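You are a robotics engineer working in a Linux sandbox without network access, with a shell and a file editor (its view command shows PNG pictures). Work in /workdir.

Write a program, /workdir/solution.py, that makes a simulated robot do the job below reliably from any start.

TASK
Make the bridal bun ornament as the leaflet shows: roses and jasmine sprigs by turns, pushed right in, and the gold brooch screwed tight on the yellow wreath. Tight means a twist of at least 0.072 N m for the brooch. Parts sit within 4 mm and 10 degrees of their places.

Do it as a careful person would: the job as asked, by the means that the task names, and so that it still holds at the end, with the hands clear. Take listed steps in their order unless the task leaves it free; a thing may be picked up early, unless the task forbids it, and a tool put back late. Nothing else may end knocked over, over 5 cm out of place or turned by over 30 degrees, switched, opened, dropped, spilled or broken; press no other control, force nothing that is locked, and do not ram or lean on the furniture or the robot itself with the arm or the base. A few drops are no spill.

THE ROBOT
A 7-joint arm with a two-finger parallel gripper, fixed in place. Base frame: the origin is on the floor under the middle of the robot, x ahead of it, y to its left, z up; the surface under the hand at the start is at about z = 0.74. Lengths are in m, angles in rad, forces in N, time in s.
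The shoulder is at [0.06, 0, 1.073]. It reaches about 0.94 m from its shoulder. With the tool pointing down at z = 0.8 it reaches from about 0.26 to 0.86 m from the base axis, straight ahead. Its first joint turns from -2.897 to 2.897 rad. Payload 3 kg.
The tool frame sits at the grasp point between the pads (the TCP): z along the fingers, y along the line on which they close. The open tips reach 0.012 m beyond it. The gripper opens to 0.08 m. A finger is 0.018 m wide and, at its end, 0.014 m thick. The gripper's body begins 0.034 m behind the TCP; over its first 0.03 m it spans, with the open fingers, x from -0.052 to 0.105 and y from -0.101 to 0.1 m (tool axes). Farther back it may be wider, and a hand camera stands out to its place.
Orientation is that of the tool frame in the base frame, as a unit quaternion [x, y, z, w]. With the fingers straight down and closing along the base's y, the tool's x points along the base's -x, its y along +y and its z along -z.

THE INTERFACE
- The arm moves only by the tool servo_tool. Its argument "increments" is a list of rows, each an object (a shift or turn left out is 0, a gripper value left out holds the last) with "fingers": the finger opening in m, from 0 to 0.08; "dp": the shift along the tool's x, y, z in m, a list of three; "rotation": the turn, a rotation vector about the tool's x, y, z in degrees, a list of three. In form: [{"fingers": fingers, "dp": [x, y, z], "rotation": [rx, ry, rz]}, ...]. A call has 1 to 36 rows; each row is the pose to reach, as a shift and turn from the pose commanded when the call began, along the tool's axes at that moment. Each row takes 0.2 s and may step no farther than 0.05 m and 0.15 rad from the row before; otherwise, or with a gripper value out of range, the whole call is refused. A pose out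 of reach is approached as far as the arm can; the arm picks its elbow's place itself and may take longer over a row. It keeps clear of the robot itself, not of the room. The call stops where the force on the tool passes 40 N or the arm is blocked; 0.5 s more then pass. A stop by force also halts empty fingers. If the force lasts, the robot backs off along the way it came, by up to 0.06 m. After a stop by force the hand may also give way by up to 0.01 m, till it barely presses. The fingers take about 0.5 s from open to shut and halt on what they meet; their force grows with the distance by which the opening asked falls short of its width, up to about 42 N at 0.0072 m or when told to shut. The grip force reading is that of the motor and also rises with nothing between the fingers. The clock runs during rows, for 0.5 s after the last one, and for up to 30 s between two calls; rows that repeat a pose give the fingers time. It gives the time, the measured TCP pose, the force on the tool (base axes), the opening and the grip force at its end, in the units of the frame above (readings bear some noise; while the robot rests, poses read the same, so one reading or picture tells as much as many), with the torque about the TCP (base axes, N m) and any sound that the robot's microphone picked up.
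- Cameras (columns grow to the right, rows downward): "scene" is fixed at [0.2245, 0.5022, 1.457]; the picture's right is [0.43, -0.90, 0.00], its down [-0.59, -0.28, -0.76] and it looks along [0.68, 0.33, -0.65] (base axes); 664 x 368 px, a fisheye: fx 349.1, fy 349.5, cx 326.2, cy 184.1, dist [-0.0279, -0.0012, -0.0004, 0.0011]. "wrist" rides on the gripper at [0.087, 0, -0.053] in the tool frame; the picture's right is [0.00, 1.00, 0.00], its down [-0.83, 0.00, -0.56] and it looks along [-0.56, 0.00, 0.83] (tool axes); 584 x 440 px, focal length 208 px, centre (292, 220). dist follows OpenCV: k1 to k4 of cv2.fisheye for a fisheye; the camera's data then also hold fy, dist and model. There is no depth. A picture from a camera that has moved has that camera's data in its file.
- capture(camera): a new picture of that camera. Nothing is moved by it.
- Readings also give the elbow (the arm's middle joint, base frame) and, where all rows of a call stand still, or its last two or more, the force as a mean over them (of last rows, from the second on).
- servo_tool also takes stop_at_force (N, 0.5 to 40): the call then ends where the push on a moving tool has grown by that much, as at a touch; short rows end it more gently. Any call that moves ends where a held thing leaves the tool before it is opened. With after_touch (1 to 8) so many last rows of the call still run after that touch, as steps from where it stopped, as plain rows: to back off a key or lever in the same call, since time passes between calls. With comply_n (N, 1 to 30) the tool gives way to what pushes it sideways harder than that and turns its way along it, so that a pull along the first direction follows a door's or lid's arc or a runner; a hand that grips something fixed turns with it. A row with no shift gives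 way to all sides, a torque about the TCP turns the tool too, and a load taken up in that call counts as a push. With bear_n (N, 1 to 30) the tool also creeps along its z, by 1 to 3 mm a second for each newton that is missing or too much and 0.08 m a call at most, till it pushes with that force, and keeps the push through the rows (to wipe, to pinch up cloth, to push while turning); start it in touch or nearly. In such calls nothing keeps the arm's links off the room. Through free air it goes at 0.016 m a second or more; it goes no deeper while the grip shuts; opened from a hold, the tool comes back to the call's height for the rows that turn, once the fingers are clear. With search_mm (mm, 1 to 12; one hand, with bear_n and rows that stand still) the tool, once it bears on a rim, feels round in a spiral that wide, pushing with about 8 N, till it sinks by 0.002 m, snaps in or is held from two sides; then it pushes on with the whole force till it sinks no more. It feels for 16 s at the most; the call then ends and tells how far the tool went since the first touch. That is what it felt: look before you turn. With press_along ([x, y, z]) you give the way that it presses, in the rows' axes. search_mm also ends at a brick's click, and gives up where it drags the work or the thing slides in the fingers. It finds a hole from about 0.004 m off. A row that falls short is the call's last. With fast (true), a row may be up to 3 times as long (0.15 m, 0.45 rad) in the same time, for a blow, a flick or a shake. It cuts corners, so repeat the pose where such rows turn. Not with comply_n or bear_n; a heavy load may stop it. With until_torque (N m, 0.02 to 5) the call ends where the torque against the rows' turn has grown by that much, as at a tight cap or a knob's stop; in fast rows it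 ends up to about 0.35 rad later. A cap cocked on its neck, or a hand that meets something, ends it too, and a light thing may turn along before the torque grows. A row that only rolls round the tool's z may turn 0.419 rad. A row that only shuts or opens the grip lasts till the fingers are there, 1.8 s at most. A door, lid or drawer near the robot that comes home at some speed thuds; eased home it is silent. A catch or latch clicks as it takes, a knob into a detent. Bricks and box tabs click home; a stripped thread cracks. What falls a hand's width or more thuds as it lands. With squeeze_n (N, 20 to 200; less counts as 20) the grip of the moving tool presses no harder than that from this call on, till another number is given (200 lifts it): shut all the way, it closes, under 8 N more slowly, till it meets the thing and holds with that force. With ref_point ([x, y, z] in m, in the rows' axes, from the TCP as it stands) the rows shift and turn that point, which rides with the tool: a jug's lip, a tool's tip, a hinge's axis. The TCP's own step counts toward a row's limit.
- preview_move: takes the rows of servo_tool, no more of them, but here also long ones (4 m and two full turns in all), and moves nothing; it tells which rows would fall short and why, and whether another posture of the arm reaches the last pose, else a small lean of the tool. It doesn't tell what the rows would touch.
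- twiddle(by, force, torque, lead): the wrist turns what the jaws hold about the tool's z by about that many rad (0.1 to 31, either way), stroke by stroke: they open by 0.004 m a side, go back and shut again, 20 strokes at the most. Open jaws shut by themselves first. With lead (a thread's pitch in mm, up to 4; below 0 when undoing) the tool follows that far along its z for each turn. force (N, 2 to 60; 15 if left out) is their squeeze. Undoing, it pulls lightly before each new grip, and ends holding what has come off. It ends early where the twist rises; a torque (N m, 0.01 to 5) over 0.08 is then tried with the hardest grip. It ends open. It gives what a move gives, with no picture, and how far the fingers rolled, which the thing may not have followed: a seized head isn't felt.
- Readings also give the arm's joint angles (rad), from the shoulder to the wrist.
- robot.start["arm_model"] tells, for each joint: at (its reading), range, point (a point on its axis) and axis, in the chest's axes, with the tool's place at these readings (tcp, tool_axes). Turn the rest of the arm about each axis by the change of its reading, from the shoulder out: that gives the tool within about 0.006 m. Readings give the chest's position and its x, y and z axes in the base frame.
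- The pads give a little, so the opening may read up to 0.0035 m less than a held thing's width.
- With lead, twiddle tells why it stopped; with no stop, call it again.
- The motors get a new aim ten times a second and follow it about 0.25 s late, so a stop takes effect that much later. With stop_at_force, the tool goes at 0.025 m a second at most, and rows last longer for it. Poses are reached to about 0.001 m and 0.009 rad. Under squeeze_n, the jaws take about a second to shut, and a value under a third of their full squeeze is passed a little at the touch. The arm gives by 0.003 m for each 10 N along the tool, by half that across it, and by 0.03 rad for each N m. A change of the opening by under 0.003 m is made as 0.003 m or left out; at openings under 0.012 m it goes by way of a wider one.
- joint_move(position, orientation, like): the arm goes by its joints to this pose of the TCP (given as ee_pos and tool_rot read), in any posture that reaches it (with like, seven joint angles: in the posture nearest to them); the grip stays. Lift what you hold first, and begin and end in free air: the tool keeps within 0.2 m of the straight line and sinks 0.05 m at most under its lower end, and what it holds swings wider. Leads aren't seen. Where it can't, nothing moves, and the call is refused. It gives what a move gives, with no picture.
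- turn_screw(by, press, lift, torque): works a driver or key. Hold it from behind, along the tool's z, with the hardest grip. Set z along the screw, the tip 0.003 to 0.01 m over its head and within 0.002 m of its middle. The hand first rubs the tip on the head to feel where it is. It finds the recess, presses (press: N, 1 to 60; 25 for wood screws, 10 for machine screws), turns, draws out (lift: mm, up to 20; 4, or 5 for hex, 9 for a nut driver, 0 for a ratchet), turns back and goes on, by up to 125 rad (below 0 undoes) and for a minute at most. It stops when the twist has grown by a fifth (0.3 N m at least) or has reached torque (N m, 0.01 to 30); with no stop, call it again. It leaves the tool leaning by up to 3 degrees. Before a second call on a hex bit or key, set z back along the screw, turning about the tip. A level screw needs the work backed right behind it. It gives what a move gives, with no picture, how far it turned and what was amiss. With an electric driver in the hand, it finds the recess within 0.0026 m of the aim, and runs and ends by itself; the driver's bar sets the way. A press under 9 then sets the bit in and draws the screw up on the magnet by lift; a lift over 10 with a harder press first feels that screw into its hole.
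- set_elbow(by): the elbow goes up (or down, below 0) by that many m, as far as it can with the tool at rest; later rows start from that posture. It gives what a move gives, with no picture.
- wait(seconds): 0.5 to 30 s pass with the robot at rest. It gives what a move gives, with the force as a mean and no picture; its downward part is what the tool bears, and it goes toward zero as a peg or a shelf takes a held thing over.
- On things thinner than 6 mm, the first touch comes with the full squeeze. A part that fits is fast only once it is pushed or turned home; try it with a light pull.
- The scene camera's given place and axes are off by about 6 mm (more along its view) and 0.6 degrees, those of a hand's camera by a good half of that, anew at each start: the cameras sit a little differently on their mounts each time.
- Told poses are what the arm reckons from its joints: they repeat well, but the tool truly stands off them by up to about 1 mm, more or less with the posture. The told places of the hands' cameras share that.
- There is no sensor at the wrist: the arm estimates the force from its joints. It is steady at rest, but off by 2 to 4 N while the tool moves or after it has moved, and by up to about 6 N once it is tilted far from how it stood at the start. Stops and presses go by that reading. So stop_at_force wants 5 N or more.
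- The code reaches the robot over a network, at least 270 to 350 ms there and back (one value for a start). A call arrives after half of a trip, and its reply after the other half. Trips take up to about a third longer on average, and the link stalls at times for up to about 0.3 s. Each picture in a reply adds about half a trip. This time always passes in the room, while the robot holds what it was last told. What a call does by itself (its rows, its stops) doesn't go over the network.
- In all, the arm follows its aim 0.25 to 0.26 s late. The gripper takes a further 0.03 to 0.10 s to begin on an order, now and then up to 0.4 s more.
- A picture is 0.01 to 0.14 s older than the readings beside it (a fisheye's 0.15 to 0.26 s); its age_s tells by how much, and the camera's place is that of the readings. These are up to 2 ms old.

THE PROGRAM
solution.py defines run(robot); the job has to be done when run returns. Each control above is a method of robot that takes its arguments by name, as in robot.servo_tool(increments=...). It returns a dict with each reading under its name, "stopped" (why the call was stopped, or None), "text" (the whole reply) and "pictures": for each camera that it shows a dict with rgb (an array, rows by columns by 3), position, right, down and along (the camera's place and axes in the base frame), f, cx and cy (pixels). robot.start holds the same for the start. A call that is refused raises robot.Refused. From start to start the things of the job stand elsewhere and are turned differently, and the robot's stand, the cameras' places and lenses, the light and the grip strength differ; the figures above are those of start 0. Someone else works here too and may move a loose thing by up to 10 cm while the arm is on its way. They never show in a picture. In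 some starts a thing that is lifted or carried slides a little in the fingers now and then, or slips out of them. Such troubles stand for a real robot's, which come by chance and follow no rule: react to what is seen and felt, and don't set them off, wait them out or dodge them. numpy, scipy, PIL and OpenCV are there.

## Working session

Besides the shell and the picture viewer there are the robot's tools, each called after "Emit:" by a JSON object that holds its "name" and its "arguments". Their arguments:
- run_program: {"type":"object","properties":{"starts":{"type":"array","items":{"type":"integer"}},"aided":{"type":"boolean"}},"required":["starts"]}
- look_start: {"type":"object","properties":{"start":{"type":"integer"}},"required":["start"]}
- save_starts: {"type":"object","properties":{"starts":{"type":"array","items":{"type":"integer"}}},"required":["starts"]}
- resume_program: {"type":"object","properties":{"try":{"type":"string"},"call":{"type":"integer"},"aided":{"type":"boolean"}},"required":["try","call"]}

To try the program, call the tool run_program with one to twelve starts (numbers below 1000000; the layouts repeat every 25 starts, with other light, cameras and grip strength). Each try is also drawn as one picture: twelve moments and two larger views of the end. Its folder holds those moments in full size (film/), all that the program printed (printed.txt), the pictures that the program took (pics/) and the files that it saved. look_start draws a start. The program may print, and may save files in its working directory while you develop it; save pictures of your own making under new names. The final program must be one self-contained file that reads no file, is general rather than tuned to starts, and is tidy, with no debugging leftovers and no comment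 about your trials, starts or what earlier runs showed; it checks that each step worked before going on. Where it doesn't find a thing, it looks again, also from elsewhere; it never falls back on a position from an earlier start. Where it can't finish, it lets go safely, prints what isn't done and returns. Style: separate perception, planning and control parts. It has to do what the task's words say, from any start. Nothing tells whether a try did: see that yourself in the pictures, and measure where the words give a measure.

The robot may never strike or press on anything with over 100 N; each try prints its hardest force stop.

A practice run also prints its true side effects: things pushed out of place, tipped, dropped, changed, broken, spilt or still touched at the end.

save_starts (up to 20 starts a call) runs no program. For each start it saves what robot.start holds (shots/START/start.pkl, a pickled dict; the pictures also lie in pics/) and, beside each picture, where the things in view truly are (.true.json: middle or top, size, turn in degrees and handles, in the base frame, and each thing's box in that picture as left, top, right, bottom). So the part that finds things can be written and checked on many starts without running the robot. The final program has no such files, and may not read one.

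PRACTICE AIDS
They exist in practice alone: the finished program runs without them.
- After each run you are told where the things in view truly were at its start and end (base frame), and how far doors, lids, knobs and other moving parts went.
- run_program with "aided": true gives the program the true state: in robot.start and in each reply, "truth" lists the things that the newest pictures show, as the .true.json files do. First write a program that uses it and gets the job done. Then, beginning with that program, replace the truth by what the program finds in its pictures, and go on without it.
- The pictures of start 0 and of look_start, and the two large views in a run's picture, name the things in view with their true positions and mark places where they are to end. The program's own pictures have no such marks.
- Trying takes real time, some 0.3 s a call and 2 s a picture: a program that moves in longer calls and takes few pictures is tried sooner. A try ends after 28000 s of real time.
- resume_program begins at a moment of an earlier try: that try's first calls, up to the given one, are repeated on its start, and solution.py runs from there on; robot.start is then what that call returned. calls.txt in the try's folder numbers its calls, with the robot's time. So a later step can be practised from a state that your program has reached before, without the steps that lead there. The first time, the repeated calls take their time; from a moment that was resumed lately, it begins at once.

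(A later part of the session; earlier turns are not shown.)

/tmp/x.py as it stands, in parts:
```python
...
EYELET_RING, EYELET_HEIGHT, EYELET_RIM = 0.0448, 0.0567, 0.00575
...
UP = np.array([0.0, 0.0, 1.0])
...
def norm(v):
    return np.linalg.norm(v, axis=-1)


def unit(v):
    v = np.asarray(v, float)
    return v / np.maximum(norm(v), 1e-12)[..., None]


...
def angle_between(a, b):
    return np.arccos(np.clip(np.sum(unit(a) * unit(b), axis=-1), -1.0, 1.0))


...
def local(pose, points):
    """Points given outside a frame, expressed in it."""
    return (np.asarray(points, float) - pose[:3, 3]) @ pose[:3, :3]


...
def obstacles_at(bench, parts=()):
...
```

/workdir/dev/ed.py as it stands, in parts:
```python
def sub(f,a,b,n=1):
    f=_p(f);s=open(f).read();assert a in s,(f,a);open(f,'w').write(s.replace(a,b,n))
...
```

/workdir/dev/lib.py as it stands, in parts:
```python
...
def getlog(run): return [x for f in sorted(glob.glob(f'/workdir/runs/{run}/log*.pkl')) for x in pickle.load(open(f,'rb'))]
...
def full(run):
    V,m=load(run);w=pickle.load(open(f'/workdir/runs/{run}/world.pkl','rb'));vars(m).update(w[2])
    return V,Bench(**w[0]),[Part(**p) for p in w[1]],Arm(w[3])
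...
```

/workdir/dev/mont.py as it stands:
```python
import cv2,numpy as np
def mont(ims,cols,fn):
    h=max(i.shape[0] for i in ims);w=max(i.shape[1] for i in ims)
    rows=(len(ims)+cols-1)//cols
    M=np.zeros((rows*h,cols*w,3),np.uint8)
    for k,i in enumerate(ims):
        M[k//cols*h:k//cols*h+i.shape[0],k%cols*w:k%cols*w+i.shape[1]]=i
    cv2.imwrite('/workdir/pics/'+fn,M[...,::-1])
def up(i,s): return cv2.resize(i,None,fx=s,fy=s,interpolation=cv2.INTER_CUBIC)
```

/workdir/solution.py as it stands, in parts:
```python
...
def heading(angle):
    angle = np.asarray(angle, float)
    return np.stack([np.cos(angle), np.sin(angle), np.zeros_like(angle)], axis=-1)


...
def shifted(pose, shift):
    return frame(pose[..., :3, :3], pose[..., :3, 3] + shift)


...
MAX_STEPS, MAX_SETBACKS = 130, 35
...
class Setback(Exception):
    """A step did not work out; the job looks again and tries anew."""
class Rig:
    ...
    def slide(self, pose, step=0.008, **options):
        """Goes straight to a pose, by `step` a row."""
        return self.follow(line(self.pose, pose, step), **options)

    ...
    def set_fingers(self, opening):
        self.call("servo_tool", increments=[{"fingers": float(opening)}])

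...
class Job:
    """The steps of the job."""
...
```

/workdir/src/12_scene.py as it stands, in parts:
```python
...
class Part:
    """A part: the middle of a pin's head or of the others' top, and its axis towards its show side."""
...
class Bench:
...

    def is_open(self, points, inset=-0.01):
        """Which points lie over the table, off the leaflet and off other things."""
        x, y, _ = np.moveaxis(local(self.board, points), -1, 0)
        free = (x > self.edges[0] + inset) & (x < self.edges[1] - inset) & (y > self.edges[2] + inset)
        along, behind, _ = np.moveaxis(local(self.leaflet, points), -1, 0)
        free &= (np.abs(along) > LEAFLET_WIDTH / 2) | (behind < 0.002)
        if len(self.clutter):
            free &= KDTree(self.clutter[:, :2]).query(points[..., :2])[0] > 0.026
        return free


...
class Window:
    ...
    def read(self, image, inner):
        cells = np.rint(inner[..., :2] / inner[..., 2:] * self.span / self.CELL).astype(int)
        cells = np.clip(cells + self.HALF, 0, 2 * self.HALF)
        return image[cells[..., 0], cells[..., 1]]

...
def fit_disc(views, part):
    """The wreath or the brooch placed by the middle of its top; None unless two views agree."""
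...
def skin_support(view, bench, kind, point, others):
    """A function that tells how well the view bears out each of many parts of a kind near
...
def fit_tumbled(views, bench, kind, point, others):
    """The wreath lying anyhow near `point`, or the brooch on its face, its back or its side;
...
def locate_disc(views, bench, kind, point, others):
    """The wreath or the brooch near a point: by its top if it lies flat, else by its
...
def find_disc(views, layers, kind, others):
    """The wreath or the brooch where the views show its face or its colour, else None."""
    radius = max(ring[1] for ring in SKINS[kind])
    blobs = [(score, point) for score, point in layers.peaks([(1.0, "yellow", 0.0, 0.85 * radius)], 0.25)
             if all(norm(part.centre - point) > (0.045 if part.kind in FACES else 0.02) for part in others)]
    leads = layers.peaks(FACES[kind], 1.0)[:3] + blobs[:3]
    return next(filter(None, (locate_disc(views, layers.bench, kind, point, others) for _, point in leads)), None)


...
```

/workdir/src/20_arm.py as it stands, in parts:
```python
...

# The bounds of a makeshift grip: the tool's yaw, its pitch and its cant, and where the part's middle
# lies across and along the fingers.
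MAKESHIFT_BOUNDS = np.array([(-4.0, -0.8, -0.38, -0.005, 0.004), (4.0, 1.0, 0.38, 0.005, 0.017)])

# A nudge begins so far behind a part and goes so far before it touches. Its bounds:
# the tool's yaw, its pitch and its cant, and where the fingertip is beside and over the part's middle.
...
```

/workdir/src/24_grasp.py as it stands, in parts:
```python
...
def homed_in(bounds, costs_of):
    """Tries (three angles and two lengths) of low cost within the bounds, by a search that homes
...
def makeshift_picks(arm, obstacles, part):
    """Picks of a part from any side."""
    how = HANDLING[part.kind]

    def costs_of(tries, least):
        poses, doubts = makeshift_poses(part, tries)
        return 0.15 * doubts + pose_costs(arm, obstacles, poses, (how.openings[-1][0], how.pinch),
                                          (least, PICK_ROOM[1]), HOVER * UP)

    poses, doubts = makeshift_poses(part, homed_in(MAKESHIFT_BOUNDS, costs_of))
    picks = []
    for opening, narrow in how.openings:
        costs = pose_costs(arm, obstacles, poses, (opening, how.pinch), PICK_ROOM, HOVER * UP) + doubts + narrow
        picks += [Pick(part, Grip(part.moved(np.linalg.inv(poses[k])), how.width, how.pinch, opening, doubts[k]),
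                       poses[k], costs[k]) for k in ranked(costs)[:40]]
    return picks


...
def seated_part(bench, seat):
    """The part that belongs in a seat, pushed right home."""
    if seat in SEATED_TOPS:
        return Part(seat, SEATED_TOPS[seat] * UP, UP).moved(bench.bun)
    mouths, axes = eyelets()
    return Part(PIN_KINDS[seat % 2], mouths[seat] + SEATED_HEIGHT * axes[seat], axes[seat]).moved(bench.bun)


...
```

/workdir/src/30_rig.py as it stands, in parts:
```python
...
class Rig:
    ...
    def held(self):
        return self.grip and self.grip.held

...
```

```bash
cd /workdir && sed -n 62,78p src/20_arm.py; cat src/30_rig.py; cat > dev/w2.py <<'E'
exec(open('/workdir/dev/lib.py').read())
for s in (62,63,69,84,86):
    run=f'054_start{s}';V,B,loose,arm=full(run)
    t=[t for v in V[-4:] for t in v.truth if 'wreath' in t['name']][-1]
    c=np.array(t['centre']);r=unit((c-B.bun[:3,3])*[1,1,0]);a=np.radians(t['tilt']);ax=np.cos(a)*UP+np.sin(a)*r
    w=Part('wreath',c+0.0057*ax,ax)
    ob=obstacles_at(B,[seated_part(B,k) for k in range(10)])
    for off,dep in((0.005,0.017),(0.005,0.02),(0.005,0.023),(0.012,0.017),(0.012,0.02)):
        MAKESHIFT_BOUNDS=np.array([(-4.0,-0.8,-0.38,-off,0.004),(4.0,1.0,0.38,off,dep)])
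        P=sorted(makeshift_picks(arm,ob,w),key=lambda p:p.cost)
        print(s,off,dep,len(P),P and (round(P[0].cost,1),P[0].grip.held.middle*1000,P[0].grip.held.axis,P[0].opening))
E
python dev/w2.py
```

```text
    "jasmine": PIN_HANDLING,
    "wreath": Handling(
        width=0.057, pinch=0.046, depths=((0.004, 0.0),), trusted=0.0125, waist=0.0,
        openings=((0.07, 0.0), (0.063, 0.5)),
        layings=((90, 0.014, 0.0), (60, 0.026, 1.0)), hover=0.05, engaged=0.0175, probe=0.014,
        shortfalls=((0.014, 0.0),), release=0.0595, room=(-0.004, 0.002)),
    "brooch": Handling(
        width=0.0315, pinch=0.028, depths=((0.002, 0.0), (0.0045, 1.5)), trusted=0.015, waist=-0.007,
        openings=((0.045, 0.0), (0.038, 0.5)),
        layings=((90, 0.021, 0.0), (70, 0.024, 1.0), (50, 0.0255, 2.0), (0, 0.017, 4.0), (-15, 0.0165, 4.5)),
        hover=0.035, engaged=0.0095, probe=0.004, shortfalls=((0.004, 0.0),), release=0.048, room=(0.0, 0.007))}


class Arm:
    """The arm's kinematics, for many postures at once."""

    def __init__(self, start):


# =============================================================================
# Control
# =============================================================================

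MAX_ROWS = 34
TOUCH, HOLDING_FORCE = 6.0, 0.5
MAX_STEPS, MAX_SETBACKS = 130, 35

# A part counts as right home under this height. Till then it is pressed, each time with more force
# (N) and aiming farther beyond its home (m).
RIGHT_HOME, PRESSES = 0.0018, ((11.0, 0.001), (14.0, 0.002), (19.0, 0.002), (26.0, 0.003))

# The brooch runs freely for this angle (rad) at a pitch of 1 mm. From there on it is turned under a press (N)
# that holds the bun still, till so many twists in a row come up to this torque (N m) within a short angle.
FREE_RUN, BEARING, FIRM_TWISTS, TIGHT, SHORT_TWIST = 35.0, 9.0, 4, 0.22, 0.3


class Setback(Exception):
    """A step did not work out; the job looks again and tries anew."""


class Rig:
    """The robot's moves and readings, and how it holds what it holds."""

    def __init__(self, robot):
        self.robot, self.arm, self.camera = robot, Arm(robot.start), Camera()
        self.grip = None
        self.note(robot.start)

    @property
    def held(self):
        return self.grip and self.grip.held

    def note(self, reply):
        self.pose = frame(Rotation.from_quat(reply["tool_rot"]).as_matrix(), reply["ee_pos"])
        self.joints, self.force = np.array(reply["joint angles"]), np.array(reply["force"])
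        self.opening, self.squeeze = float(reply["grip_width"]), float(reply["grip_force"])
        self.stopped = reply.get("stopped") or ""

    def call(self, control, **arguments):
        try:
            self.note(getattr(self.robot, control)(**arguments))
        except self.robot.Refused as refusal:
            raise Setback(f"{control} was refused: {refusal}") from refusal

    def view(self):
        return View(self.robot.capture(camera="wrist")["pictures"]["wrist"], self.camera, self.pose, self.opening)

    def apart(self, poses):
        """How far the tool is from each pose, a turn of 0.1 rad counting as 0.01 m."""
        steps = np.linalg.inv(self.pose) @ poses
        return np.maximum(norm(steps[..., :3, 3]), 0.1 * norm(rotvec_of(steps[..., :3, :3])))

    def follow(self, poses, fingers=None, **options):
        """Runs the poses as rows; tells whether it got through without a stop. A light grip
        can read as lost when it isn't, so that stop is looked into before it counts."""
        for _ in range(len(poses) + 4):
            steps = np.linalg.inv(self.pose) @ poses[:MAX_ROWS]
            steps = np.concatenate([line(np.eye(4), steps[0], 0.048), steps[1:]])
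            rows = [{"dp": step[:3, 3].tolist(),
                     "rotation": np.degrees(rotvec_of(step[:3, :3])).tolist(),
                     **({} if fingers is None else {"fingers": float(fingers)})} for step in steps]
            self.call("servo_tool", increments=rows, **options)
            if "left the tool" in self.stopped:
                self.check_hold()
                poses = poses[min(self.apart(poses[:MAX_ROWS]).argmin() + 1, len(poses) - 1):]
            elif self.stopped or self.apart(poses[:MAX_ROWS][-1]) > 0.015:
                return False
            elif len(poses) <= MAX_ROWS:
                return True
            else:
                poses = poses[MAX_ROWS:]
        return False

    def slide(self, pose, step=0.008, **options):
        """Goes straight to a pose, by `step` a row."""
        return self.follow(line(self.pose, pose, step), **options)

    def feel_to(self, pose, step=0.0025):
        """Goes slowly to a pose and tells how far short of it the hand met something. The force
        reading wanders, so a stop counts only if it comes again at the same place."""
        short = np.inf
        while not self.slide(pose, step, stop_at_force=TOUCH):
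            back = self.pose[:3, 3] - pose[:3, 3]
            short, before = norm(back), short
            if short < 0.002 or short > before - 0.002:
                return short
            self.slide(shifted(self.pose, 0.003 * unit(back)))
        return 0.0

    def push_to(self, pose, force):
        """Pushes on to a pose, unless that takes more than the given force; as the arm gives, it
        has to aim anew a few times."""
        way, idle = unit(pose[:3, 3] - self.pose[:3, 3]), self.force
        for _ in range(3):
            spare = force - max((idle - self.force) @ way, 0.0)
            if (spare < 0 or not self.slide(pose, 0.002, stop_at_force=max(spare, TOUCH))
                    or (pose - self.pose)[:3, 3] @ way < 0.001):
                return

    def set_fingers(self, opening):
        self.call("servo_tool", increments=[{"fingers": float(opening)}])

    def ready_fingers(self, opening, obstacles):
        """Sets the empty fingers without brushing anything."""
        pose = finger_room(obstacles, self.pose, (self.opening, opening))
        if self.apart(pose) > 0.001:
            self.slide(pose)
        self.set_fingers(opening)

    def feels_hold(self):
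        """Whether the fingers press on something; on a soft part they go slack for moments."""
        for _ in range(3):
            if self.squeeze > HOLDING_FORCE:
                break
            self.call("wait", seconds=0.5)
        return self.squeeze > HOLDING_FORCE

    def shut_on(self, grip):
        """Shuts the fingers on a part, a second time if they stay slack."""
        for _ in range(2):
            self.set_fingers(grip.pinch)
            if self.stopped:
                self.call("wait", seconds=1.0)
            if self.feels_hold():
                return
            self.set_fingers(grip.opening)
        raise Setback(f"the fingers miss the {grip.held.kind}")

    def check_hold(self):
        """Makes sure, by the grip's force or else by sight, that the part is still held."""
        if self.grip and not (self.feels_hold() or shows_colour(self.pinched(self.view()), self.held.moved(self.pose))):
            kind, self.grip = self.held.kind, None
            raise Setback(f"the {kind} is not in the fingers")

    def roll_left(self):
        return self.arm.high[6] - 0.3 - self.joints[6]

    def twist(self):
        """A pressing twist about the tool's axis, slow at first. Tells after what angle it came
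        up hard; infinite if it did not."""
        before, angles = self.joints[6], np.cumsum([0.0] * 3 + [0.04] * 7 + [0.07] * 26)
        rows = [{"rotation": [0.0, 0.0, float(angle)]} for angle in np.degrees(angles[angles < self.roll_left()])]
        self.call("servo_tool", increments=rows, bear_n=BEARING, until_torque=TIGHT)
        return self.joints[6] - before if "torque" in self.stopped else np.inf

    def ease_off(self, opening):
        """Ends a press, then opens the fingers."""
        self.call("servo_tool", increments=[{}] * 5, bear_n=1.0)
        self.set_fingers(opening)

    def wind_back(self, spot):
        """Rolls the upright tool back over a spot till it has room for a whole twist."""
        back = max(3.0 - self.roll_left(), 0.0)
        angles = np.linspace(0.0, back, 2 + int(back / 0.13))
        self.follow(frame(turn(np.outer(angles, UP)) @ self.pose[:3, :3], spot))

    def pinched(self, view):
        return PinchedView(view, min(self.opening / self.grip.width, 1.0))

    def raise_elbow(self):
        """Brings the elbow back up if it has drifted to the side."""
        best, _ = self.arm.postures(self.pose[None])
        heights = self.arm.chain(np.array([best[0], self.joints]))[1][:, 3, 2]
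        if heights[0] - heights[1] > 0.015:
            self.call("set_elbow", by=float(heights[0] - heights[1]))

    def travel(self, goals, obstacles, opening=None):
        """Goes through free air to the first of the goals that there is a way to, and tells
        which that is. A goal is a series of poses: the arm stops at the first one, in a
        posture from which it can go on to the others."""
        self.raise_elbow()
        widest = self.opening if opening is None else max(opening, self.opening)
        for index, goal in enumerate(goals[:10]):
            route = plan_route(self.arm, self.joints, self.pose, goal[0], obstacles, widest, self.held)
            if route is not None and track(self.arm, route[1], goal, obstacles) is not None:
                if not self.follow(route[0], opening):
                    raise Setback("the arm was held up on its way")
                return index
        raise Setback("there is no free way")
62 0.005 0.017 5 (np.float64(11.4), array([-5.    ,  0.0039, 16.4261]), array([ 0.8893,  0.0994, -0.4464]), 0.063)
62 0.005 0.02 80 (np.float64(9.3), array([-4.8993,  0.0024, 20.    ]), array([ 0.7329,  0.0848, -0.675 ]), 0.07)
62 0.005 0.023 80 (np.float64(7.7), array([-0.1696,  0.    , 23.    ]), array([ 0.6026,  0.    , -0.798 ]), 0.07)
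62 0.012 0.017 80 (np.float64(7.1), array([-10.9464,  -0.0029,  12.6164]), array([ 0.0803, -0.09  , -0.9927]), 0.07)
62 0.012 0.02 80 (np.float64(7.7), array([-12.    ,  -0.0025,  12.0122]), array([ 0.0749, -0.0856, -0.9935]), 0.07)
63 0.005 0.017 0 []
63 0.005 0.02 13 (np.float64(10.5), array([ 5.    , -0.0053, 20.    ]), array([ 0.3989, -0.11  , -0.9104]), 0.07)
63 0.005 0.023 80 (np.float64(7.9), array([-0.2422, -0.    , 23.    ]), array([ 0.3542, -0.0119, -0.9351]), 0.07)
63 0.012 0.017 80 (np.float64(8.5), array([11.3652, -0.0119, 13.2055]), array([-0.2071, -0.144 , -0.9677]), 0.07)
63 0.012 0.02 80 (np.float64(9.0), array([-12.    ,   0.0111,  14.3895]), array([ 0.1962,  0.1404, -0.9705]), 0.07)
69 0.005 0.017 50 (np.float64(9.3), array([ 5.    , -0.    , 16.3281]), array([ 0.3685, -0.0055, -0.9296]), 0.07)
69 0.005 0.02 80 (np.float64(8.3), array([-1.1643, -0.    , 20.    ]), array([-0.5432, -0.0024, -0.8396]), 0.07)
69 0.005 0.023 80 (np.float64(7.2), array([ 0.516 ,  0.    , 22.9524]), array([ 0.6213,  0.0107, -0.7835]), 0.07)
69 0.012 0.017 80 (np.float64(6.2), array([10.6129, -0.    , 12.9684]), array([-0.982 , -0.0031, -0.1891]), 0.07)
69 0.012 0.02 80 (np.float64(7.3), array([-12.    ,  -0.    ,  13.8048]), array([ 0.9642, -0.0191, -0.2645]), 0.07)
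84 0.005 0.017 24 (np.float64(10.3), array([-4.3792, -0.0003, 16.8789]), array([ 0.7881, -0.0401, -0.6142]), 0.07)
84 0.005 0.02 80 (np.float64(8.7), array([-0.953 , -0.    , 19.7642]), array([ 0.6316, -0.0139, -0.7752]), 0.07)
84 0.005 0.023 80 (np.float64(7.3), array([-0.3679,  0.    , 22.2599]), array([ 0.5858,  0.017 , -0.8103]), 0.07)
84 0.012 0.017 80 (np.float64(6.1), array([11.7854, -0.0001, 12.7739]), array([-0.2028, -0.0286, -0.9788]), 0.07)
84 0.012 0.02 80 (np.float64(6.2), array([-11.8282,   0.0004,  12.9727]), array([ 0.1458,  0.0466, -0.9882]), 0.07)
86 0.005 0.017 74 (np.float64(9.8), array([-5.    , -0.0002, 17.    ]), array([-0.2755, -0.0347, -0.9607]), 0.07)
86 0.005 0.02 80 (np.float64(8.6), array([-0.0304, -0.    , 19.9876]), array([-0.612 , -0.0132, -0.7908]), 0.07)
86 0.005 0.023 80 (np.float64(7.3), array([-0.0693, -0.    , 22.0357]), array([-0.5621, -0.0123, -0.827 ]), 0.07)
86 0.012 0.017 80 (np.float64(8.3), array([-7.7563, -0.0004, 14.6039]), array([-0.0516, -0.0448, -0.9977]), 0.07)
86 0.012 0.02 80 (np.float64(8.6), array([-3.0081, -0.    , 20.    ]), array([-0.4577, -0.0202, -0.8889]), 0.07)
```

```bash
cd /workdir && cat dev/ed.py && cat > /tmp/e.py <<'E'
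exec(open('/workdir/dev/ed.py').read())
sub(20,'''# The bounds of a makeshift grip: the tool's yaw, its pitch and its cant, and where the part's middle
# lies across and along the fingers.
MAKESHIFT_BOUNDS = np.array([(-4.0, -0.8, -0.38, -0.005, 0.004), (4.0, 1.0, 0.38, 0.005, 0.017)])
''','''# The bounds of a makeshift grip: the tool's yaw, its pitch and its cant, and where the part's middle
# lies across and along the fingers.
MAKESHIFT_BOUNDS = {kind: np.array([(-4.0, -0.8, -0.38, -offset, 0.004), (4.0, 1.0, 0.38, offset, 0.017)])
                    for kind, offset in {"rose": 0.005, "jasmine": 0.005, "wreath": 0.013, "brooch": 0.008}.items()}
''')
sub(24,'homed_in(MAKESHIFT_BOUNDS, costs_of)','homed_in(MAKESHIFT_BOUNDS[part.kind], costs_of)')
E
python /tmp/e.py; cat > dev/w3.py <<'E'
exec(open('/workdir/dev/lib.py').read())
for s in (62,63,69,84,86):
    run=f'054_start{s}';V,B,loose,arm=full(run)
    t=[t for v in V[-4:] for t in v.truth if 'wreath' in t['name']][-1]
    c=np.array(t['centre']);r=unit((c-B.bun[:3,3])*[1,1,0]);a=np.radians(t['tilt']);ax=np.cos(a)*UP+np.sin(a)*r
    w=Part('wreath',c+0.0057*ax,ax);pins=[seated_part(B,k) for k in range(10)]
    on=[i for i,v in enumerate(V) if any('wreath' in t['name'] and norm(t['centre']-c)<.002 for t in v.truth or [])]
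    i=on[0]
    while i<len(V)-1:
        if V[i].tag in('inspect','sight_bun') and V[i+1].tag==V[i].tag:
            vs=V[i:i+2]
            for nm,p in (('loc',locate_disc(vs,B,'wreath',w.centre+[.002,-.002,0],pins)),('tum',fit_tumbled(vs,B,'wreath',w.centre,pins)),('hub',fit_disc(vs,w))):
                print(s,i,V[i].tag,nm,p and ((p.middle-c)*1000,round(np.degrees(angle_between(p.axis,ax))),round(np.degrees(angle_between(p.axis,UP))),t['tilt']),p and [round(float(skin_support(v,B,'wreath',w.centre,pins)(q.centre[None],q.axis[None])[0]),2) for q in (p,w) for v in vs])
            i+=1
        i+=1
E
python dev/w3.py
```

```text
def sub(f,a,b,n=1):
    f=_p(f);s=open(f).read();assert a in s,(f,a);open(f,'w').write(s.replace(a,b,n))
def cut(f,a,b,new):
    f=_p(f);s=open(f).read();i=s.index(a);j=s.index(b,i) if b else len(s);open(f,'w').write(s[:i]+new+s[j:])
def add(f,new): open(_p(f),'a').write(new)
def _p(f):
    import glob
    return glob.glob(f'/workdir/src/{f:02d}_*')[0] if isinstance(f,int) else '/workdir/'+f
62 163 sight_bun loc (array([-0.0852, -0.1651, -0.443 ]), 11, 23, 34) [0.4, 0.26, 0.36, 0.23]
62 163 sight_bun tum (array([-0.6811,  0.2273, -2.2609]), 6, 30, 34) [0.42, 0.24, 0.36, 0.23]
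62 163 sight_bun hub (array([-0.2308,  0.0421, -0.2251]), 0, 34, 34) [0.37, 0.23, 0.36, 0.23]
62 165 inspect loc (array([ 0.1602, -0.3236, -0.7446]), 14, 20, 34) [0.22, 0.37, 0.18, 0.36]
62 165 inspect tum (array([0.3802, 0.6616, 4.004 ]), 19, 39, 34) [0.23, 0.35, 0.18, 0.36]
62 165 inspect hub (array([-0.1731, -0.0022, -0.2596]), 0, 34, 34) [0.19, 0.36, 0.18, 0.36]
63 157 sight_bun loc (array([ 0.6137, -0.2103,  0.5586]), 15, 20, 35) [0.34, 0.32, 0.34, 0.24]
63 157 sight_bun tum (array([ 0.0295,  0.2872, -0.203 ]), 6, 34, 35) [0.39, 0.27, 0.34, 0.24]
63 157 sight_bun hub (array([ 0.494 , -0.4122,  0.3612]), 0, 35, 35) [0.35, 0.22, 0.34, 0.24]
63 159 inspect loc (array([-0.3393, -0.5842, -1.5736]), 5, 33, 35) [0.19, 0.4, 0.17, 0.34]
63 159 inspect tum (array([-0.4231, -0.5015, -0.4183]), 5, 34, 35) [0.19, 0.39, 0.17, 0.34]
63 159 inspect hub (array([ 0.7085, -0.5897,  0.7991]), 0, 35, 35) [0.13, 0.36, 0.17, 0.34]
69 169 inspect loc (array([-1.2733, -0.2656, -3.3614]), 9, 38, 38) [0.26, 0.2, 0.14, 0.16]
69 169 inspect tum (array([-0.976 ,  0.491 , -1.6972]), 14, 40, 38) [0.27, 0.21, 0.14, 0.16]
69 169 inspect hub None None
69 177 inspect loc (array([-0.9288,  0.177 , -2.3635]), 14, 41, 38) [0.28, 0.24, 0.16, 0.19]
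69 177 inspect tum (array([-0.9051,  0.2083, -1.2541]), 14, 41, 38) [0.28, 0.24, 0.16, 0.19]
69 177 inspect hub None None
69 185 inspect loc (array([-1.1617, -0.4762, -1.7234]), 15, 26, 38) [0.3, 0.21, 0.23, 0.13]
69 185 inspect tum (array([-1.3217, -0.7592, -2.1253]), 14, 28, 38) [0.31, 0.22, 0.23, 0.13]
69 185 inspect hub None None
69 193 inspect loc (array([-0.5391,  0.8304,  0.3873]), 19, 34, 38) [0.27, 0.19, 0.21, 0.11]
69 193 inspect tum (array([-1.123 , -0.9538, -2.3143]), 15, 26, 38) [0.3, 0.2, 0.21, 0.11]
69 193 inspect hub None None
69 201 sight_bun loc (array([-2.0713, -0.7575, -3.5395]), 14, 28, 38) [0.29, 0.21, 0.2, 0.13]
69 201 sight_bun tum (array([-0.9168, -0.5373, -2.2368]), 13, 30, 38) [0.29, 0.21, 0.2, 0.13]
69 201 sight_bun hub None None
69 203 inspect loc (array([-0.4627, -0.0793, -0.7583]), 10, 40, 38) [0.24, 0.33, 0.19, 0.27]
69 203 inspect tum (array([-0.3185,  0.0932, -1.4687]), 9, 40, 38) [0.25, 0.33, 0.19, 0.27]
69 203 inspect hub (array([-0.8287,  1.5891, -0.4855]), 0, 38, 38) [0.16, 0.23, 0.19, 0.27]
84 153 sight_bun loc (array([ 0.2276, -0.1718, -1.0042]), 18, 19, 37) [0.35, 0.28, 0.33, 0.21]
84 153 sight_bun tum (array([-1.4897, -0.5009, -1.2615]), 5, 37, 37) [0.36, 0.26, 0.33, 0.21]
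84 153 sight_bun hub (array([-0.4433, -0.2695, -0.2659]), 0, 37, 37) [0.35, 0.24, 0.33, 0.21]
84 155 inspect loc (array([-1.3116, -0.2681, -0.9176]), 10, 28, 37) [0.19, 0.37, 0.17, 0.33]
84 155 inspect tum (array([-1.1135, -0.9897,  0.1946]), 8, 42, 37) [0.2, 0.36, 0.17, 0.33]
84 155 inspect hub (array([-0.4837, -0.3947, -0.1348]), 0, 37, 37) [0.17, 0.33, 0.17, 0.33]
86 157 sight_bun loc (array([ 1.0413,  0.7244, -0.1061]), 3, 33, 36) [0.34, 0.19, 0.29, 0.2]
86 157 sight_bun tum (array([0.4829, 0.3234, 0.0333]), 1, 35, 36) [0.32, 0.21, 0.29, 0.2]
86 157 sight_bun hub (array([ 1.2606,  0.2296, -0.2878]), 0, 36, 36) [0.31, 0.19, 0.29, 0.2]
86 159 inspect loc (array([ 0.594 ,  1.0819, -2.3917]), 2, 38, 36) [0.13, 0.3, 0.09, 0.23]
86 159 inspect tum (array([ 0.5077,  1.0001, -0.9134]), 2, 38, 36) [0.14, 0.3, 0.09, 0.23]
86 159 inspect hub (array([ 1.5991,  0.0603, -0.1592]), 0, 36, 36) [0.09, 0.26, 0.09, 0.23]
86 161 inspect loc (array([ 0.4335,  0.5792, -1.1921]), 1, 37, 36) [0.29, 0.11, 0.26, 0.09]
86 161 inspect tum (array([ 0.0143,  1.1681, -3.824 ]), 7, 30, 36) [0.31, 0.08, 0.26, 0.09]
86 161 inspect hub (array([ 1.0184,  0.1924, -0.8024]), 0, 36, 36) [0.25, 0.08, 0.26, 0.09]
```

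```bash
cd /workdir && cat > dev/w4.py <<'E'
exec(open('/workdir/dev/lib.py').read())
run='054_start69';V,B,loose,arm=full(run);L=getlog(run);pins=[seated_part(B,k) for k in range(10)]
t=[t for v in V[-4:] for t in v.truth if 'wreath' in t['name']][-1];c=np.array(t['centre'])
for i in (169,177,185,193,203):
    w=[Part(*p) for p in L[i][1]['loose'] if p[0]=='wreath'][0]
    p=locate_disc(V[i:i+2],B,'wreath',w.centre,pins);q=fit_tumbled(V[i:i+2],B,'wreath',w.centre,pins)
    print(i,(w.middle-c)*1000,np.degrees(angle_between(w.axis,UP)),p and ((p.middle-c)*1000,np.degrees(angle_between(p.axis,UP))),q and ((q.middle-c)*1000,np.degrees(angle_between(q.axis,UP))))
E
python dev/w4.py; grep -v '^  ' runs/054_start69/dbg.txt | tail -20 | head -8 | cut -c1-150
```

```text
169 [  1.0655 -11.8519 -47.4951] 0.0 None None
177 [ -2.6355 -10.8208 -41.7689] 0.0 None None
185 [-13.4542  11.3325 -37.2005] 0.0 None None
193 [-12.2474  13.6544 -42.8238] 0.0 None None
203 [-1.2082 -1.4915 -3.4857] 30.274762290902558 (array([-1.2535,  0.1329, -2.192 ]), np.float64(38.19714321439419)) (array([-1.2535,  0.1329, -2.192 ]), np.float64(38.19714321439419))
 bun 2 ('[-0.1,0.4,-0.0]', -0.6) E[-0.5,0.5]-0.2 blooms E[-0.1,-0.1]-0.2
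1332s v163 FIT wreath tilt 0 c0.8 lean 20 back 36
1337s v163 SETBACK DROP wreath
 bun 6 ('[-1.0,-0.5,0.0]', 0.4) E[-1.6,0.9]0.2 blooms E[-1.6,0.9]0.2
1359s v169 SURVEY missing 0
1373s v171 SETBACK the wreath is not where it was
 bun 6 ('[0.3,0.2,0.0]', -0.1) E[-1.2,0.9]0.1 blooms E[-1.2,0.9]0.1
1402s v177 SURVEY missing 0
```

```bash
cd /workdir && cat > /tmp/e.py <<'E'
exec(open('/workdir/dev/ed.py').read())
sub(12,'''    return next(filter(None, (locate_disc(views, layers.bench, kind, point, others) for _, point in leads)), None)
''','''    found = filter(None, (locate_disc(views, layers.bench, kind, point, others) for _, point in leads))
    return next((part for part in found if not layers.bench.in_bun(part.middle)), None)
''')
sub(12,'''    def is_open(self, points, inset=-0.01):''','''    def in_bun(self, point):
        x, y, z = local(self.bun, point)
        return np.hypot(x, y) < 0.055 and z < EYELET_HEIGHT

    def is_open(self, points, inset=-0.01):''')
E
python /tmp/e.py; ls runs/055_start109/pics | head -4; cat runs/055_start109/pics/$(ls runs/055_start109/pics | grep wrist.json | head -1); echo; cat runs/055_start110/pics/$(ls runs/055_start110/pics | grep wrist.json | head -1)
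```

```text
000_scene.json
000_scene.png
000_wrist.json
000_wrist.png
{"position": [0.2561, 0.3473, 1.1668], "right": [-0.0018, 1.0, 0.0006], "down": [0.8272, 0.0011, 0.5619], "along": [0.5619, 0.0015, -0.8272], "f": 207.8, "cx": 292.0, "cy": 220.0, "age_s": 0.036}
{"position": [-0.0113, 0.4151, 1.133], "right": [-0.0017, 1.0, -0.0006], "down": [0.8266, 0.0017, 0.5628], "along": [0.5628, 0.0005, -0.8266], "f": 207.8, "cx": 292.0, "cy": 220.0, "age_s": 0.038}
```

```bash
cd /workdir && cat > dev/s24.py <<'E'
exec(open('/workdir/dev/rt.py').read())
MAX_SETBACKS=22;MAX_STEPS=95
_bh=Job.bring_home;N={}
def bring_home(self,placing):
    k=placing.part.kind;N[k]=N.get(k,0)+1;rig=self.rig;g=np.random.default_rng(int(rig.reply['clock']*10))
    plain=norm(np.array(rig.robot.start['pictures']['wrist']['position'])-[0.2561,0.3473,1.1668])<0.001
    if (k,N[k]) in (('wreath',1),('brooch',1)) and not plain:
        d=g.uniform(0.01,0.03)*heading(g.uniform(0,6.3))+0.008*UP
        rig.slide(shifted(rig.pose,d));rig.set_fingers(rig.grip.width+0.02);rig.slide(shifted(rig.pose,0.03*UP));rig.grip=None
        raise Setback('DROP '+k)
    return _bh(self,placing)
Job.bring_home=bring_home
E
echo "exec(open('/workdir/dev/s24.py').read())" > solution.py
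```

```text
(no output)
```

Emit:
{"name": "run_program", "arguments": {"starts": [109,112,113,114,115,116,117], "aided": true}}

```text
start 109: the program ran to its end; ended at 1349 s after 551 calls; force stops 0; side effects: none; picture: runs/056_start109/film.png
truly, at the start (base frame, m): rose pin middle [0.553, 0.16, 0.765], turned -123.0 degrees; jasmine sprig middle [0.495, 0.386, 0.765], turned -138.0 degrees; rose pin middle [0.161, 0.692, 0.764], turned -11.0 degrees; jasmine sprig middle [0.411, 0.679, 0.749], turned -97.0 degrees; rose pin middle [0.17, 0.469, 0.766], turned -129.0 degrees; jasmine sprig middle [0.294, 0.608, 0.78], turned 155.0 degrees; rose pin middle [0.449, 0.301, 0.78], turned -158.0 degrees; jasmine sprig middle [0.376, 0.265, 0.749], turned -149.0 degrees; rose pin middle [0.374, 0.621, 0.765], turned 161.0 degrees; jasmine sprig middle [0.521, 0.228, 0.765], turned 164.0 degrees; crown wreath middle [0.213, 0.633, 0.768], turned -45.0 degrees; brooch middle [0.598, 0.247, 0.771], turned 135.0 degrees; bun pad middle [0.414, 0.445, 0.793], turned -45.0 degrees; bun board middle [0.407, 0.438, 0.759], turned -45.0 degrees
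truly, at the end (base frame, m): rose pin middle [0.388, 0.403, 0.81], turned -30.0 degrees; jasmine sprig middle [0.456, 0.434, 0.81], turned 175.0 degrees; rose pin middle [0.453, 0.463, 0.81], turned -69.0 degrees; jasmine sprig middle [0.416, 0.397, 0.81], turned -35.0 degrees; rose pin middle [0.442, 0.409, 0.81], turned -98.0 degrees; jasmine sprig middle [0.434, 0.483, 0.81], turned -150.0 degrees; rose pin middle [0.365, 0.452, 0.81], turned -177.0 degrees; jasmine sprig middle [0.369, 0.424, 0.811], turned 71.0 degrees; rose pin middle [0.405, 0.489, 0.81], turned -28.0 degrees; jasmine sprig middle [0.38, 0.477, 0.81], turned -31.0 degrees; crown wreath middle [0.411, 0.443, 0.821], turned -26.0 degrees; brooch middle [0.411, 0.443, 0.836], turned -154.0 degrees; bun pad middle [0.411, 0.443, 0.793], turned -47.0 degrees; bun board middle [0.407, 0.439, 0.759], turned -45.0 degrees; bun ornament leaflet middle [0.588, 0.66, 0.873], turned -48.0 degrees
Trying again: the jasmine does not go in.
The ornament is finished.

start 112: the program ran to its end; ended at 1671 s after 721 calls; force stops 0; side effects: none; picture: runs/056_start112/film.png
truly, at the start (base frame, m): rose pin middle [0.316, 0.387, 0.749], turned -87.0 degrees; jasmine sprig middle [0.465, 0.311, 0.765], turned -67.0 degrees; rose pin middle [0.418, 0.356, 0.776], turned -44.0 degrees; jasmine sprig middle [0.354, 0.316, 0.766], turned 138.0 degrees; jasmine sprig middle [0.575, 0.38, 0.765], turned -97.0 degrees; crown wreath middle [0.213, 0.704, 0.768], turned -45.0 degrees; brooch middle [0.598, 0.318, 0.771], turned 135.0 degrees; bun pad middle [0.414, 0.516, 0.793], turned -45.0 degrees; bun board middle [0.407, 0.509, 0.759], turned -45.0 degrees
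truly, at the end (base frame, m): rose pin middle [0.447, 0.484, 0.81], turned -71.0 degrees; jasmine sprig middle [0.422, 0.472, 0.81], turned -63.0 degrees; rose pin middle [0.368, 0.524, 0.81], turned 70.0 degrees; jasmine sprig middle [0.435, 0.558, 0.81], turned -110.0 degrees; rose pin middle [0.407, 0.562, 0.81], turned -132.0 degrees; jasmine sprig middle [0.381, 0.549, 0.81], turned -150.0 degrees; rose pin middle [0.455, 0.538, 0.81], turned -125.0 degrees; jasmine sprig middle [0.46, 0.51, 0.811], turned 97.0 degrees; rose pin middle [0.393, 0.475, 0.81], turned -27.0 degrees; jasmine sprig middle [0.374, 0.496, 0.811], turned 33.0 degrees; crown wreath middle [0.414, 0.517, 0.822], turned -87.0 degrees; brooch middle [0.44, 0.524, 0.832], turned 141.0 degrees; bun pad middle [0.414, 0.517, 0.793], turned -45.0 degrees; bun board middle [0.407, 0.509, 0.759], turned -45.0 degrees; bun ornament leaflet middle [0.624, 0.709, 0.873], turned -42.0 degrees
Trying again: DROP wreath.
Trying again: the jasmine is not where it was.
Trying again: the jasmine is not where it was.
Trying again: the wreath is not where it was.
Trying again: the wreath is not where it was.
Trying again: the wreath is not where it was.
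Trying again: DROP brooch.
Trying again: the jasmine is not where it was.
Not done: 1 x jasmine not fitted, 1 x brooch not fitted.

start 113: the program ran to its end; ended at 1793 s after 775 calls; force stops 0; side effects: none; picture: runs/056_start113/film.png
truly, at the start (base frame, m): rose pin middle [0.694, 0.274, 0.765], turned -175.0 degrees; jasmine sprig middle [0.535, 0.306, 0.765], turned -162.0 degrees; rose pin middle [0.385, 0.66, 0.765], turned -29.0 degrees; jasmine sprig middle [0.405, 0.609, 0.765], turned -54.0 degrees; rose pin middle [0.577, 0.496, 0.757], turned 95.0 degrees; jasmine sprig middle [0.348, 0.7, 0.765], turned 62.0 degrees; rose pin middle [0.395, 0.387, 0.765], turned -174.0 degrees; jasmine sprig middle [0.416, 0.296, 0.766], turned 73.0 degrees; rose pin middle [0.336, 0.344, 0.749], turned 103.0 degrees; jasmine sprig middle [0.468, 0.208, 0.749], turned 124.0 degrees; crown wreath middle [0.248, 0.668, 0.768], turned -45.0 degrees; brooch middle [0.634, 0.283, 0.771], turned 135.0 degrees
truly, at the end (base frame, m): rose pin middle [0.443, 0.527, 0.81], turned -132.0 degrees; jasmine sprig middle [0.496, 0.474, 0.811], turned -171.0 degrees; rose pin middle [0.483, 0.448, 0.81], turned 49.0 degrees; jasmine sprig middle [0.418, 0.514, 0.811], turned 28.0 degrees; rose pin middle [0.429, 0.44, 0.81], turned 83.0 degrees; jasmine sprig middle [0.457, 0.435, 0.81], turned -101.0 degrees; rose pin middle [0.492, 0.502, 0.81], turned -126.0 degrees; jasmine sprig middle [0.409, 0.46, 0.811], turned 56.0 degrees; rose pin middle [0.404, 0.488, 0.81], turned -169.0 degrees; jasmine sprig middle [0.471, 0.522, 0.81], turned -40.0 degrees; crown wreath middle [0.458, 0.466, 0.829], turned -73.0 degrees; brooch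 middle [0.634, 0.283, 0.771], turned 135.0 degrees; bun pad middle [0.45, 0.481, 0.793], turned -45.0 degrees; bun board middle [0.443, 0.474, 0.759], turned -45.0 degrees; bun ornament leaflet middle [0.653, 0.683, 0.873], turned -39.0 degrees
Trying again: the jasmine is not in the fingers.
Trying again: DROP wreath.
Trying again: there is no room for the hand.
Trying again: the wreath is not in the fingers.
Trying again: the jasmine is not where it was.
Trying again: the hand met something on its way down.
Trying again: the hand met something on its way down.
Trying again: the hand met something on its way down.
Trying again: the hand met something on its way down.
Trying again: the hand met something on its way down.
Trying again: the hand met something on its way down.
Trying again: the hand met something on its way down.
Trying again: the hand met something on its way down.
Trying again: the hand met something on its way down.
Trying again: the hand met something on its way down.
Trying again: the hand met something on its way down.
Trying again: the hand met something on its way down.
Trying again: the hand met something on its way down.
Trying again: the hand met something on its way down.
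Trying again: the hand met something on its way down.
Trying again: the hand met something on its way down.
Trying again: the hand met something on its way down.
Trying again: the wreath has moved.
Not done: 1 x jasmine not fitted, 1 x wreath not fitted, 1 x brooch not fitted.

start 114: the program ran to its end; ended at 1712 s after 743 calls; force stops 0; side effects: juda jasmine2 broken; picture: runs/056_start114/film.png
truly, at the start (base frame, m): rose pin middle [0.293, 0.403, 0.764], turned -122.0 degrees; jasmine sprig middle [0.409, 0.497, 0.765], turned -40.0 degrees; rose pin middle [0.333, 0.447, 0.765], turned 147.0 degrees; jasmine sprig middle [0.298, 0.696, 0.765], turned -90.0 degrees; rose pin middle [0.273, 0.851, 0.766], turned 124.0 degrees; jasmine sprig middle [0.227, 0.792, 0.765], turned 139.0 degrees; rose pin middle [0.351, 0.675, 0.778], turned -162.0 degrees; jasmine sprig middle [0.382, 0.332, 0.766], turned -25.0 degrees; rose pin middle [0.146, 0.664, 0.765], turned 132.0 degrees; jasmine sprig middle [0.492, 0.437, 0.765], turned -152.0 degrees; crown wreath middle [0.142, 0.774, 0.768], turned -45.0 degrees; brooch middle [0.528, 0.389, 0.771], turned 135.0 degrees; bun pad middle [0.344, 0.587, 0.793], turned -45.0 degrees; bun board middle [0.337, 0.58, 0.759], turned -45.0 degrees
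truly, at the end (base frame, m): rose pin middle [0.336, 0.633, 0.81], turned -29.0 degrees; jasmine sprig middle [0.365, 0.628, 0.81], turned 59.0 degrees; rose pin middle [0.323, 0.546, 0.81], turned -60.0 degrees; jasmine sprig middle [0.351, 0.542, 0.81], turned 42.0 degrees; rose pin middle [0.377, 0.554, 0.81], turned 126.0 degrees; jasmine sprig middle [0.311, 0.619, 0.811], turned -42.0 degrees; rose pin middle [0.298, 0.594, 0.81], turned -27.0 degrees; jasmine sprig middle [0.389, 0.58, 0.81], turned -26.0 degrees; rose pin middle [0.385, 0.608, 0.81], turned 113.0 degrees; jasmine sprig middle [0.303, 0.567, 0.81], turned 34.0 degrees; crown wreath middle [0.343, 0.587, 0.822], turned 122.0 degrees; brooch middle [0.347, 0.615, 0.832], turned 154.0 degrees; bun pad middle [0.344, 0.587, 0.793], turned -45.0 degrees; bun board middle [0.337, 0.58, 0.759], turned -45.0 degrees; bun ornament leaflet middle [0.515, 0.789, 0.873], turned -49.0 degrees
Trying again: the rose is not where it was.
Trying again: the jasmine is not in the fingers.
Trying again: the jasmine is not in the fingers.
Trying again: the jasmine is not where it was.
Trying again: DROP wreath.
Trying again: DROP brooch.
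Trying again: there is no free way.
Trying again: there is no free way.
Trying again: there is no free way.
Trying again: there is no free way.
Trying again: there is no free way.
Trying again: there is no free way.
Trying again: there is no free way.
Trying again: there is no free way.
Trying again: there is no free way.
Trying again: there is no free way.
Trying again: there is no free way.
Trying again: there is no free way.
Trying again: there is no free way.
Trying again: there is no free way.
Trying again: there is no free way.
Trying again: there is no free way.
Trying again: there is no free way.
Not done: 1 x brooch not fitted.

start 115: the program ran to its end; ended at 2361 s after 985 calls; force stops 0; side effects: none; picture: runs/056_start115/film.png
truly, at the start (base frame, m): rose pin middle [0.453, 0.336, 0.766], turned 121.0 degrees; jasmine sprig middle [0.528, 0.563, 0.765], turned 112.0 degrees; rose pin middle [0.136, 0.755, 0.765], turned 55.0 degrees; jasmine sprig middle [0.377, 0.771, 0.765], turned -110.0 degrees; rose pin middle [0.284, 0.466, 0.753], turned -142.0 degrees; jasmine sprig middle [0.326, 0.834, 0.756], turned 68.0 degrees; rose pin middle [0.405, 0.459, 0.765], turned -103.0 degrees; jasmine sprig middle [0.45, 0.431, 0.78], turned -125.0 degrees; rose pin middle [0.28, 0.443, 0.764], turned -124.0 degrees; jasmine sprig middle [0.491, 0.37, 0.765], turned 127.0 degrees; crown wreath middle [0.213, 0.774, 0.768], turned -45.0 degrees; brooch middle [0.598, 0.389, 0.771], turned 135.0 degrees; bun pad middle [0.414, 0.587, 0.793], turned -45.0 degrees; bun board middle [0.407, 0.58, 0.759], turned -45.0 degrees
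truly, at the end (base frame, m): rose pin middle [0.431, 0.537, 0.81], turned 65.0 degrees; jasmine sprig middle [0.45, 0.558, 0.811], turned 141.0 degrees; rose pin middle [0.452, 0.587, 0.81], turned 78.0 degrees; jasmine sprig middle [0.437, 0.612, 0.811], turned 109.0 degrees; rose pin middle [0.364, 0.593, 0.81], turned -179.0 degrees; jasmine sprig middle [0.362, 0.565, 0.811], turned 166.0 degrees; rose pin middle [0.377, 0.541, 0.81], turned -77.0 degrees; jasmine sprig middle [0.382, 0.615, 0.81], turned -135.0 degrees; rose pin middle [0.41, 0.622, 0.81], turned 177.0 degrees; jasmine sprig middle [0.403, 0.53, 0.811], turned -126.0 degrees; crown wreath middle [0.407, 0.576, 0.821], turned -170.0 degrees; brooch middle [0.407, 0.576, 0.836], turned -62.0 degrees; bun pad middle [0.407, 0.576, 0.793], turned -58.0 degrees; bun board middle [0.407, 0.58, 0.759], turned -45.0 degrees; bun ornament leaflet middle [0.595, 0.781, 0.873], turned -48.0 degrees
Trying again: DROP wreath.
Trying again: the fingers miss the wreath.
Trying again: the wreath is not in the fingers.
Trying again: the wreath is not where it was.
Trying again: the rose is not where it was.
Trying again: the hand met something on its way down.
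Trying again: DROP brooch.
Trying again: the brooch is not in the fingers.
Trying again: the hand met something on its way down.
Trying again: the brooch is not in the fingers.
Trying again: the brooch is not in the fingers.
Trying again: the brooch has moved.
Trying again: the jasmine is not where it was.
Trying again: the rose is not in the fingers.
Trying again: the brooch is not in the fingers.
Trying again: the brooch has moved.
Not done: 1 x jasmine not fitted.

start 116: the program ran to its end; ended at 2525 s after 1117 calls; force stops 0; side effects: none; picture: runs/056_start116/film.png
truly, at the start (base frame, m): rose pin middle [0.653, 0.412, 0.765], turned -53.0 degrees; jasmine sprig middle [0.539, 0.408, 0.765], turned 47.0 degrees; rose pin middle [0.55, 0.557, 0.749], turned -36.0 degrees; jasmine sprig middle [0.426, 0.649, 0.757], turned 50.0 degrees; rose pin middle [0.624, 0.52, 0.753], turned 27.0 degrees; jasmine sprig middle [0.419, 0.738, 0.756], turned 169.0 degrees; rose pin middle [0.247, 0.535, 0.765], turned -21.0 degrees; jasmine sprig middle [0.491, 0.267, 0.757], turned -130.0 degrees; rose pin middle [0.234, 0.574, 0.765], turned 136.0 degrees; jasmine sprig middle [0.547, 0.256, 0.765], turned -66.0 degrees; crown wreath middle [0.248, 0.668, 0.768], turned -45.0 degrees; brooch middle [0.634, 0.283, 0.771], turned 135.0 degrees; bun pad middle [0.45, 0.481, 0.793], turned -45.0 degrees; bun board middle [0.443, 0.474, 0.759], turned -45.0 degrees; bun ornament leaflet middle [0.624, 0.677, 0.873], turned -47.0 degrees
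truly, at the end (base frame, m): rose pin middle [0.45, 0.528, 0.81], turned -144.0 degrees; jasmine sprig middle [0.477, 0.518, 0.811], turned 67.0 degrees; rose pin middle [0.418, 0.446, 0.81], turned -147.0 degrees; jasmine sprig middle [0.445, 0.436, 0.81], turned 14.0 degrees; rose pin middle [0.473, 0.443, 0.81], turned 149.0 degrees; jasmine sprig middle [0.402, 0.47, 0.81], turned -171.0 degrees; rose pin middle [0.404, 0.498, 0.81], turned 142.0 degrees; jasmine sprig middle [0.422, 0.521, 0.81], turned 40.0 degrees; rose pin middle [0.492, 0.494, 0.81], turned 132.0 degrees; jasmine sprig middle [0.491, 0.465, 0.81], turned 141.0 degrees; crown wreath middle [0.447, 0.482, 0.821], turned -70.0 degrees; brooch middle [0.447, 0.482, 0.836], turned -140.0 degrees; bun pad middle [0.447, 0.482, 0.793], turned -57.0 degrees; bun board middle [0.443, 0.473, 0.759], turned -45.0 degrees; bun ornament leaflet middle [0.624, 0.677, 0.873], turned -47.0 degrees
Trying again: the jasmine is not in the fingers.
Trying again: the rose is not in the fingers.
Trying again: the rose is not in the fingers.
Trying again: the rose is not in the fingers.
Trying again: DROP wreath.
Trying again: the wreath has moved.
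Trying again: the fingers miss the wreath.
Trying again: the wreath has moved.
Trying again: the fingers miss the wreath.
Trying again: the fingers miss the wreath.
Trying again: the fingers miss the wreath.
Trying again: the wreath is not in the fingers.
Trying again: the fingers miss the wreath.
Trying again: DROP brooch.
The ornament is finished.

start 117: the program ran to its end; ended at 1348 s after 648 calls; force stops 0; side effects: none; picture: runs/056_start117/film.png
truly, at the start (base frame, m): rose pin middle [0.562, 0.488, 0.765], turned -132.0 degrees; jasmine sprig middle [0.345, 0.494, 0.765], turned -82.0 degrees; rose pin middle [0.17, 0.635, 0.778], turned 15.0 degrees; jasmine sprig middle [0.259, 0.764, 0.78], turned 75.0 degrees; rose pin middle [0.113, 0.724, 0.776], turned 1.0 degrees; jasmine sprig middle [0.202, 0.816, 0.765], turned -93.0 degrees; rose pin middle [0.441, 0.406, 0.765], turned 99.0 degrees; jasmine sprig middle [0.293, 0.466, 0.765], turned -178.0 degrees; rose pin middle [-0.033, 0.828, 0.766], turned 32.0 degrees; jasmine sprig middle [0.373, 0.437, 0.765], turned -112.0 degrees; crown wreath middle [0.107, 0.81, 0.768], turned -45.0 degrees; brooch middle [0.492, 0.424, 0.771], turned 135.0 degrees
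truly, at the end (base frame, m): rose pin middle [0.285, 0.582, 0.81], turned -26.0 degrees; jasmine sprig middle [0.313, 0.578, 0.81], turned -64.0 degrees; rose pin middle [0.338, 0.591, 0.81], turned -116.0 degrees; jasmine sprig middle [0.35, 0.617, 0.811], turned 83.0 degrees; rose pin middle [0.298, 0.669, 0.81], turned 137.0 degrees; jasmine sprig middle [0.327, 0.664, 0.81], turned 175.0 degrees; rose pin middle [0.347, 0.645, 0.81], turned 85.0 degrees; jasmine sprig middle [0.273, 0.657, 0.81], turned 162.0 degrees; rose pin middle [0.259, 0.63, 0.811], turned -96.0 degrees; jasmine sprig middle [0.265, 0.603, 0.811], turned 33.0 degrees; crown wreath middle [0.288, 0.632, 0.829], turned 179.0 degrees; brooch middle [0.492, 0.424, 0.771], turned 135.0 degrees; bun pad middle [0.306, 0.623, 0.793], turned -45.0 degrees; bun board middle [0.301, 0.615, 0.759], turned -45.0 degrees; bun ornament leaflet middle [0.485, 0.794, 0.873], turned -38.0 degrees
Trying again: the jasmine is not in the fingers.
Trying again: the jasmine is not where it was.
Trying again: DROP wreath.
Trying again: the fingers miss the wreath.
Trying again: the fingers miss the wreath.
Trying again: the fingers miss the wreath.
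Trying again: the wreath has moved.
Trying again: the wreath is not in the fingers.
Trying again: the fingers miss the wreath.
Trying again: there is no room for the hand.
Not done: 1 x wreath not fitted, 1 x brooch not fitted.
```

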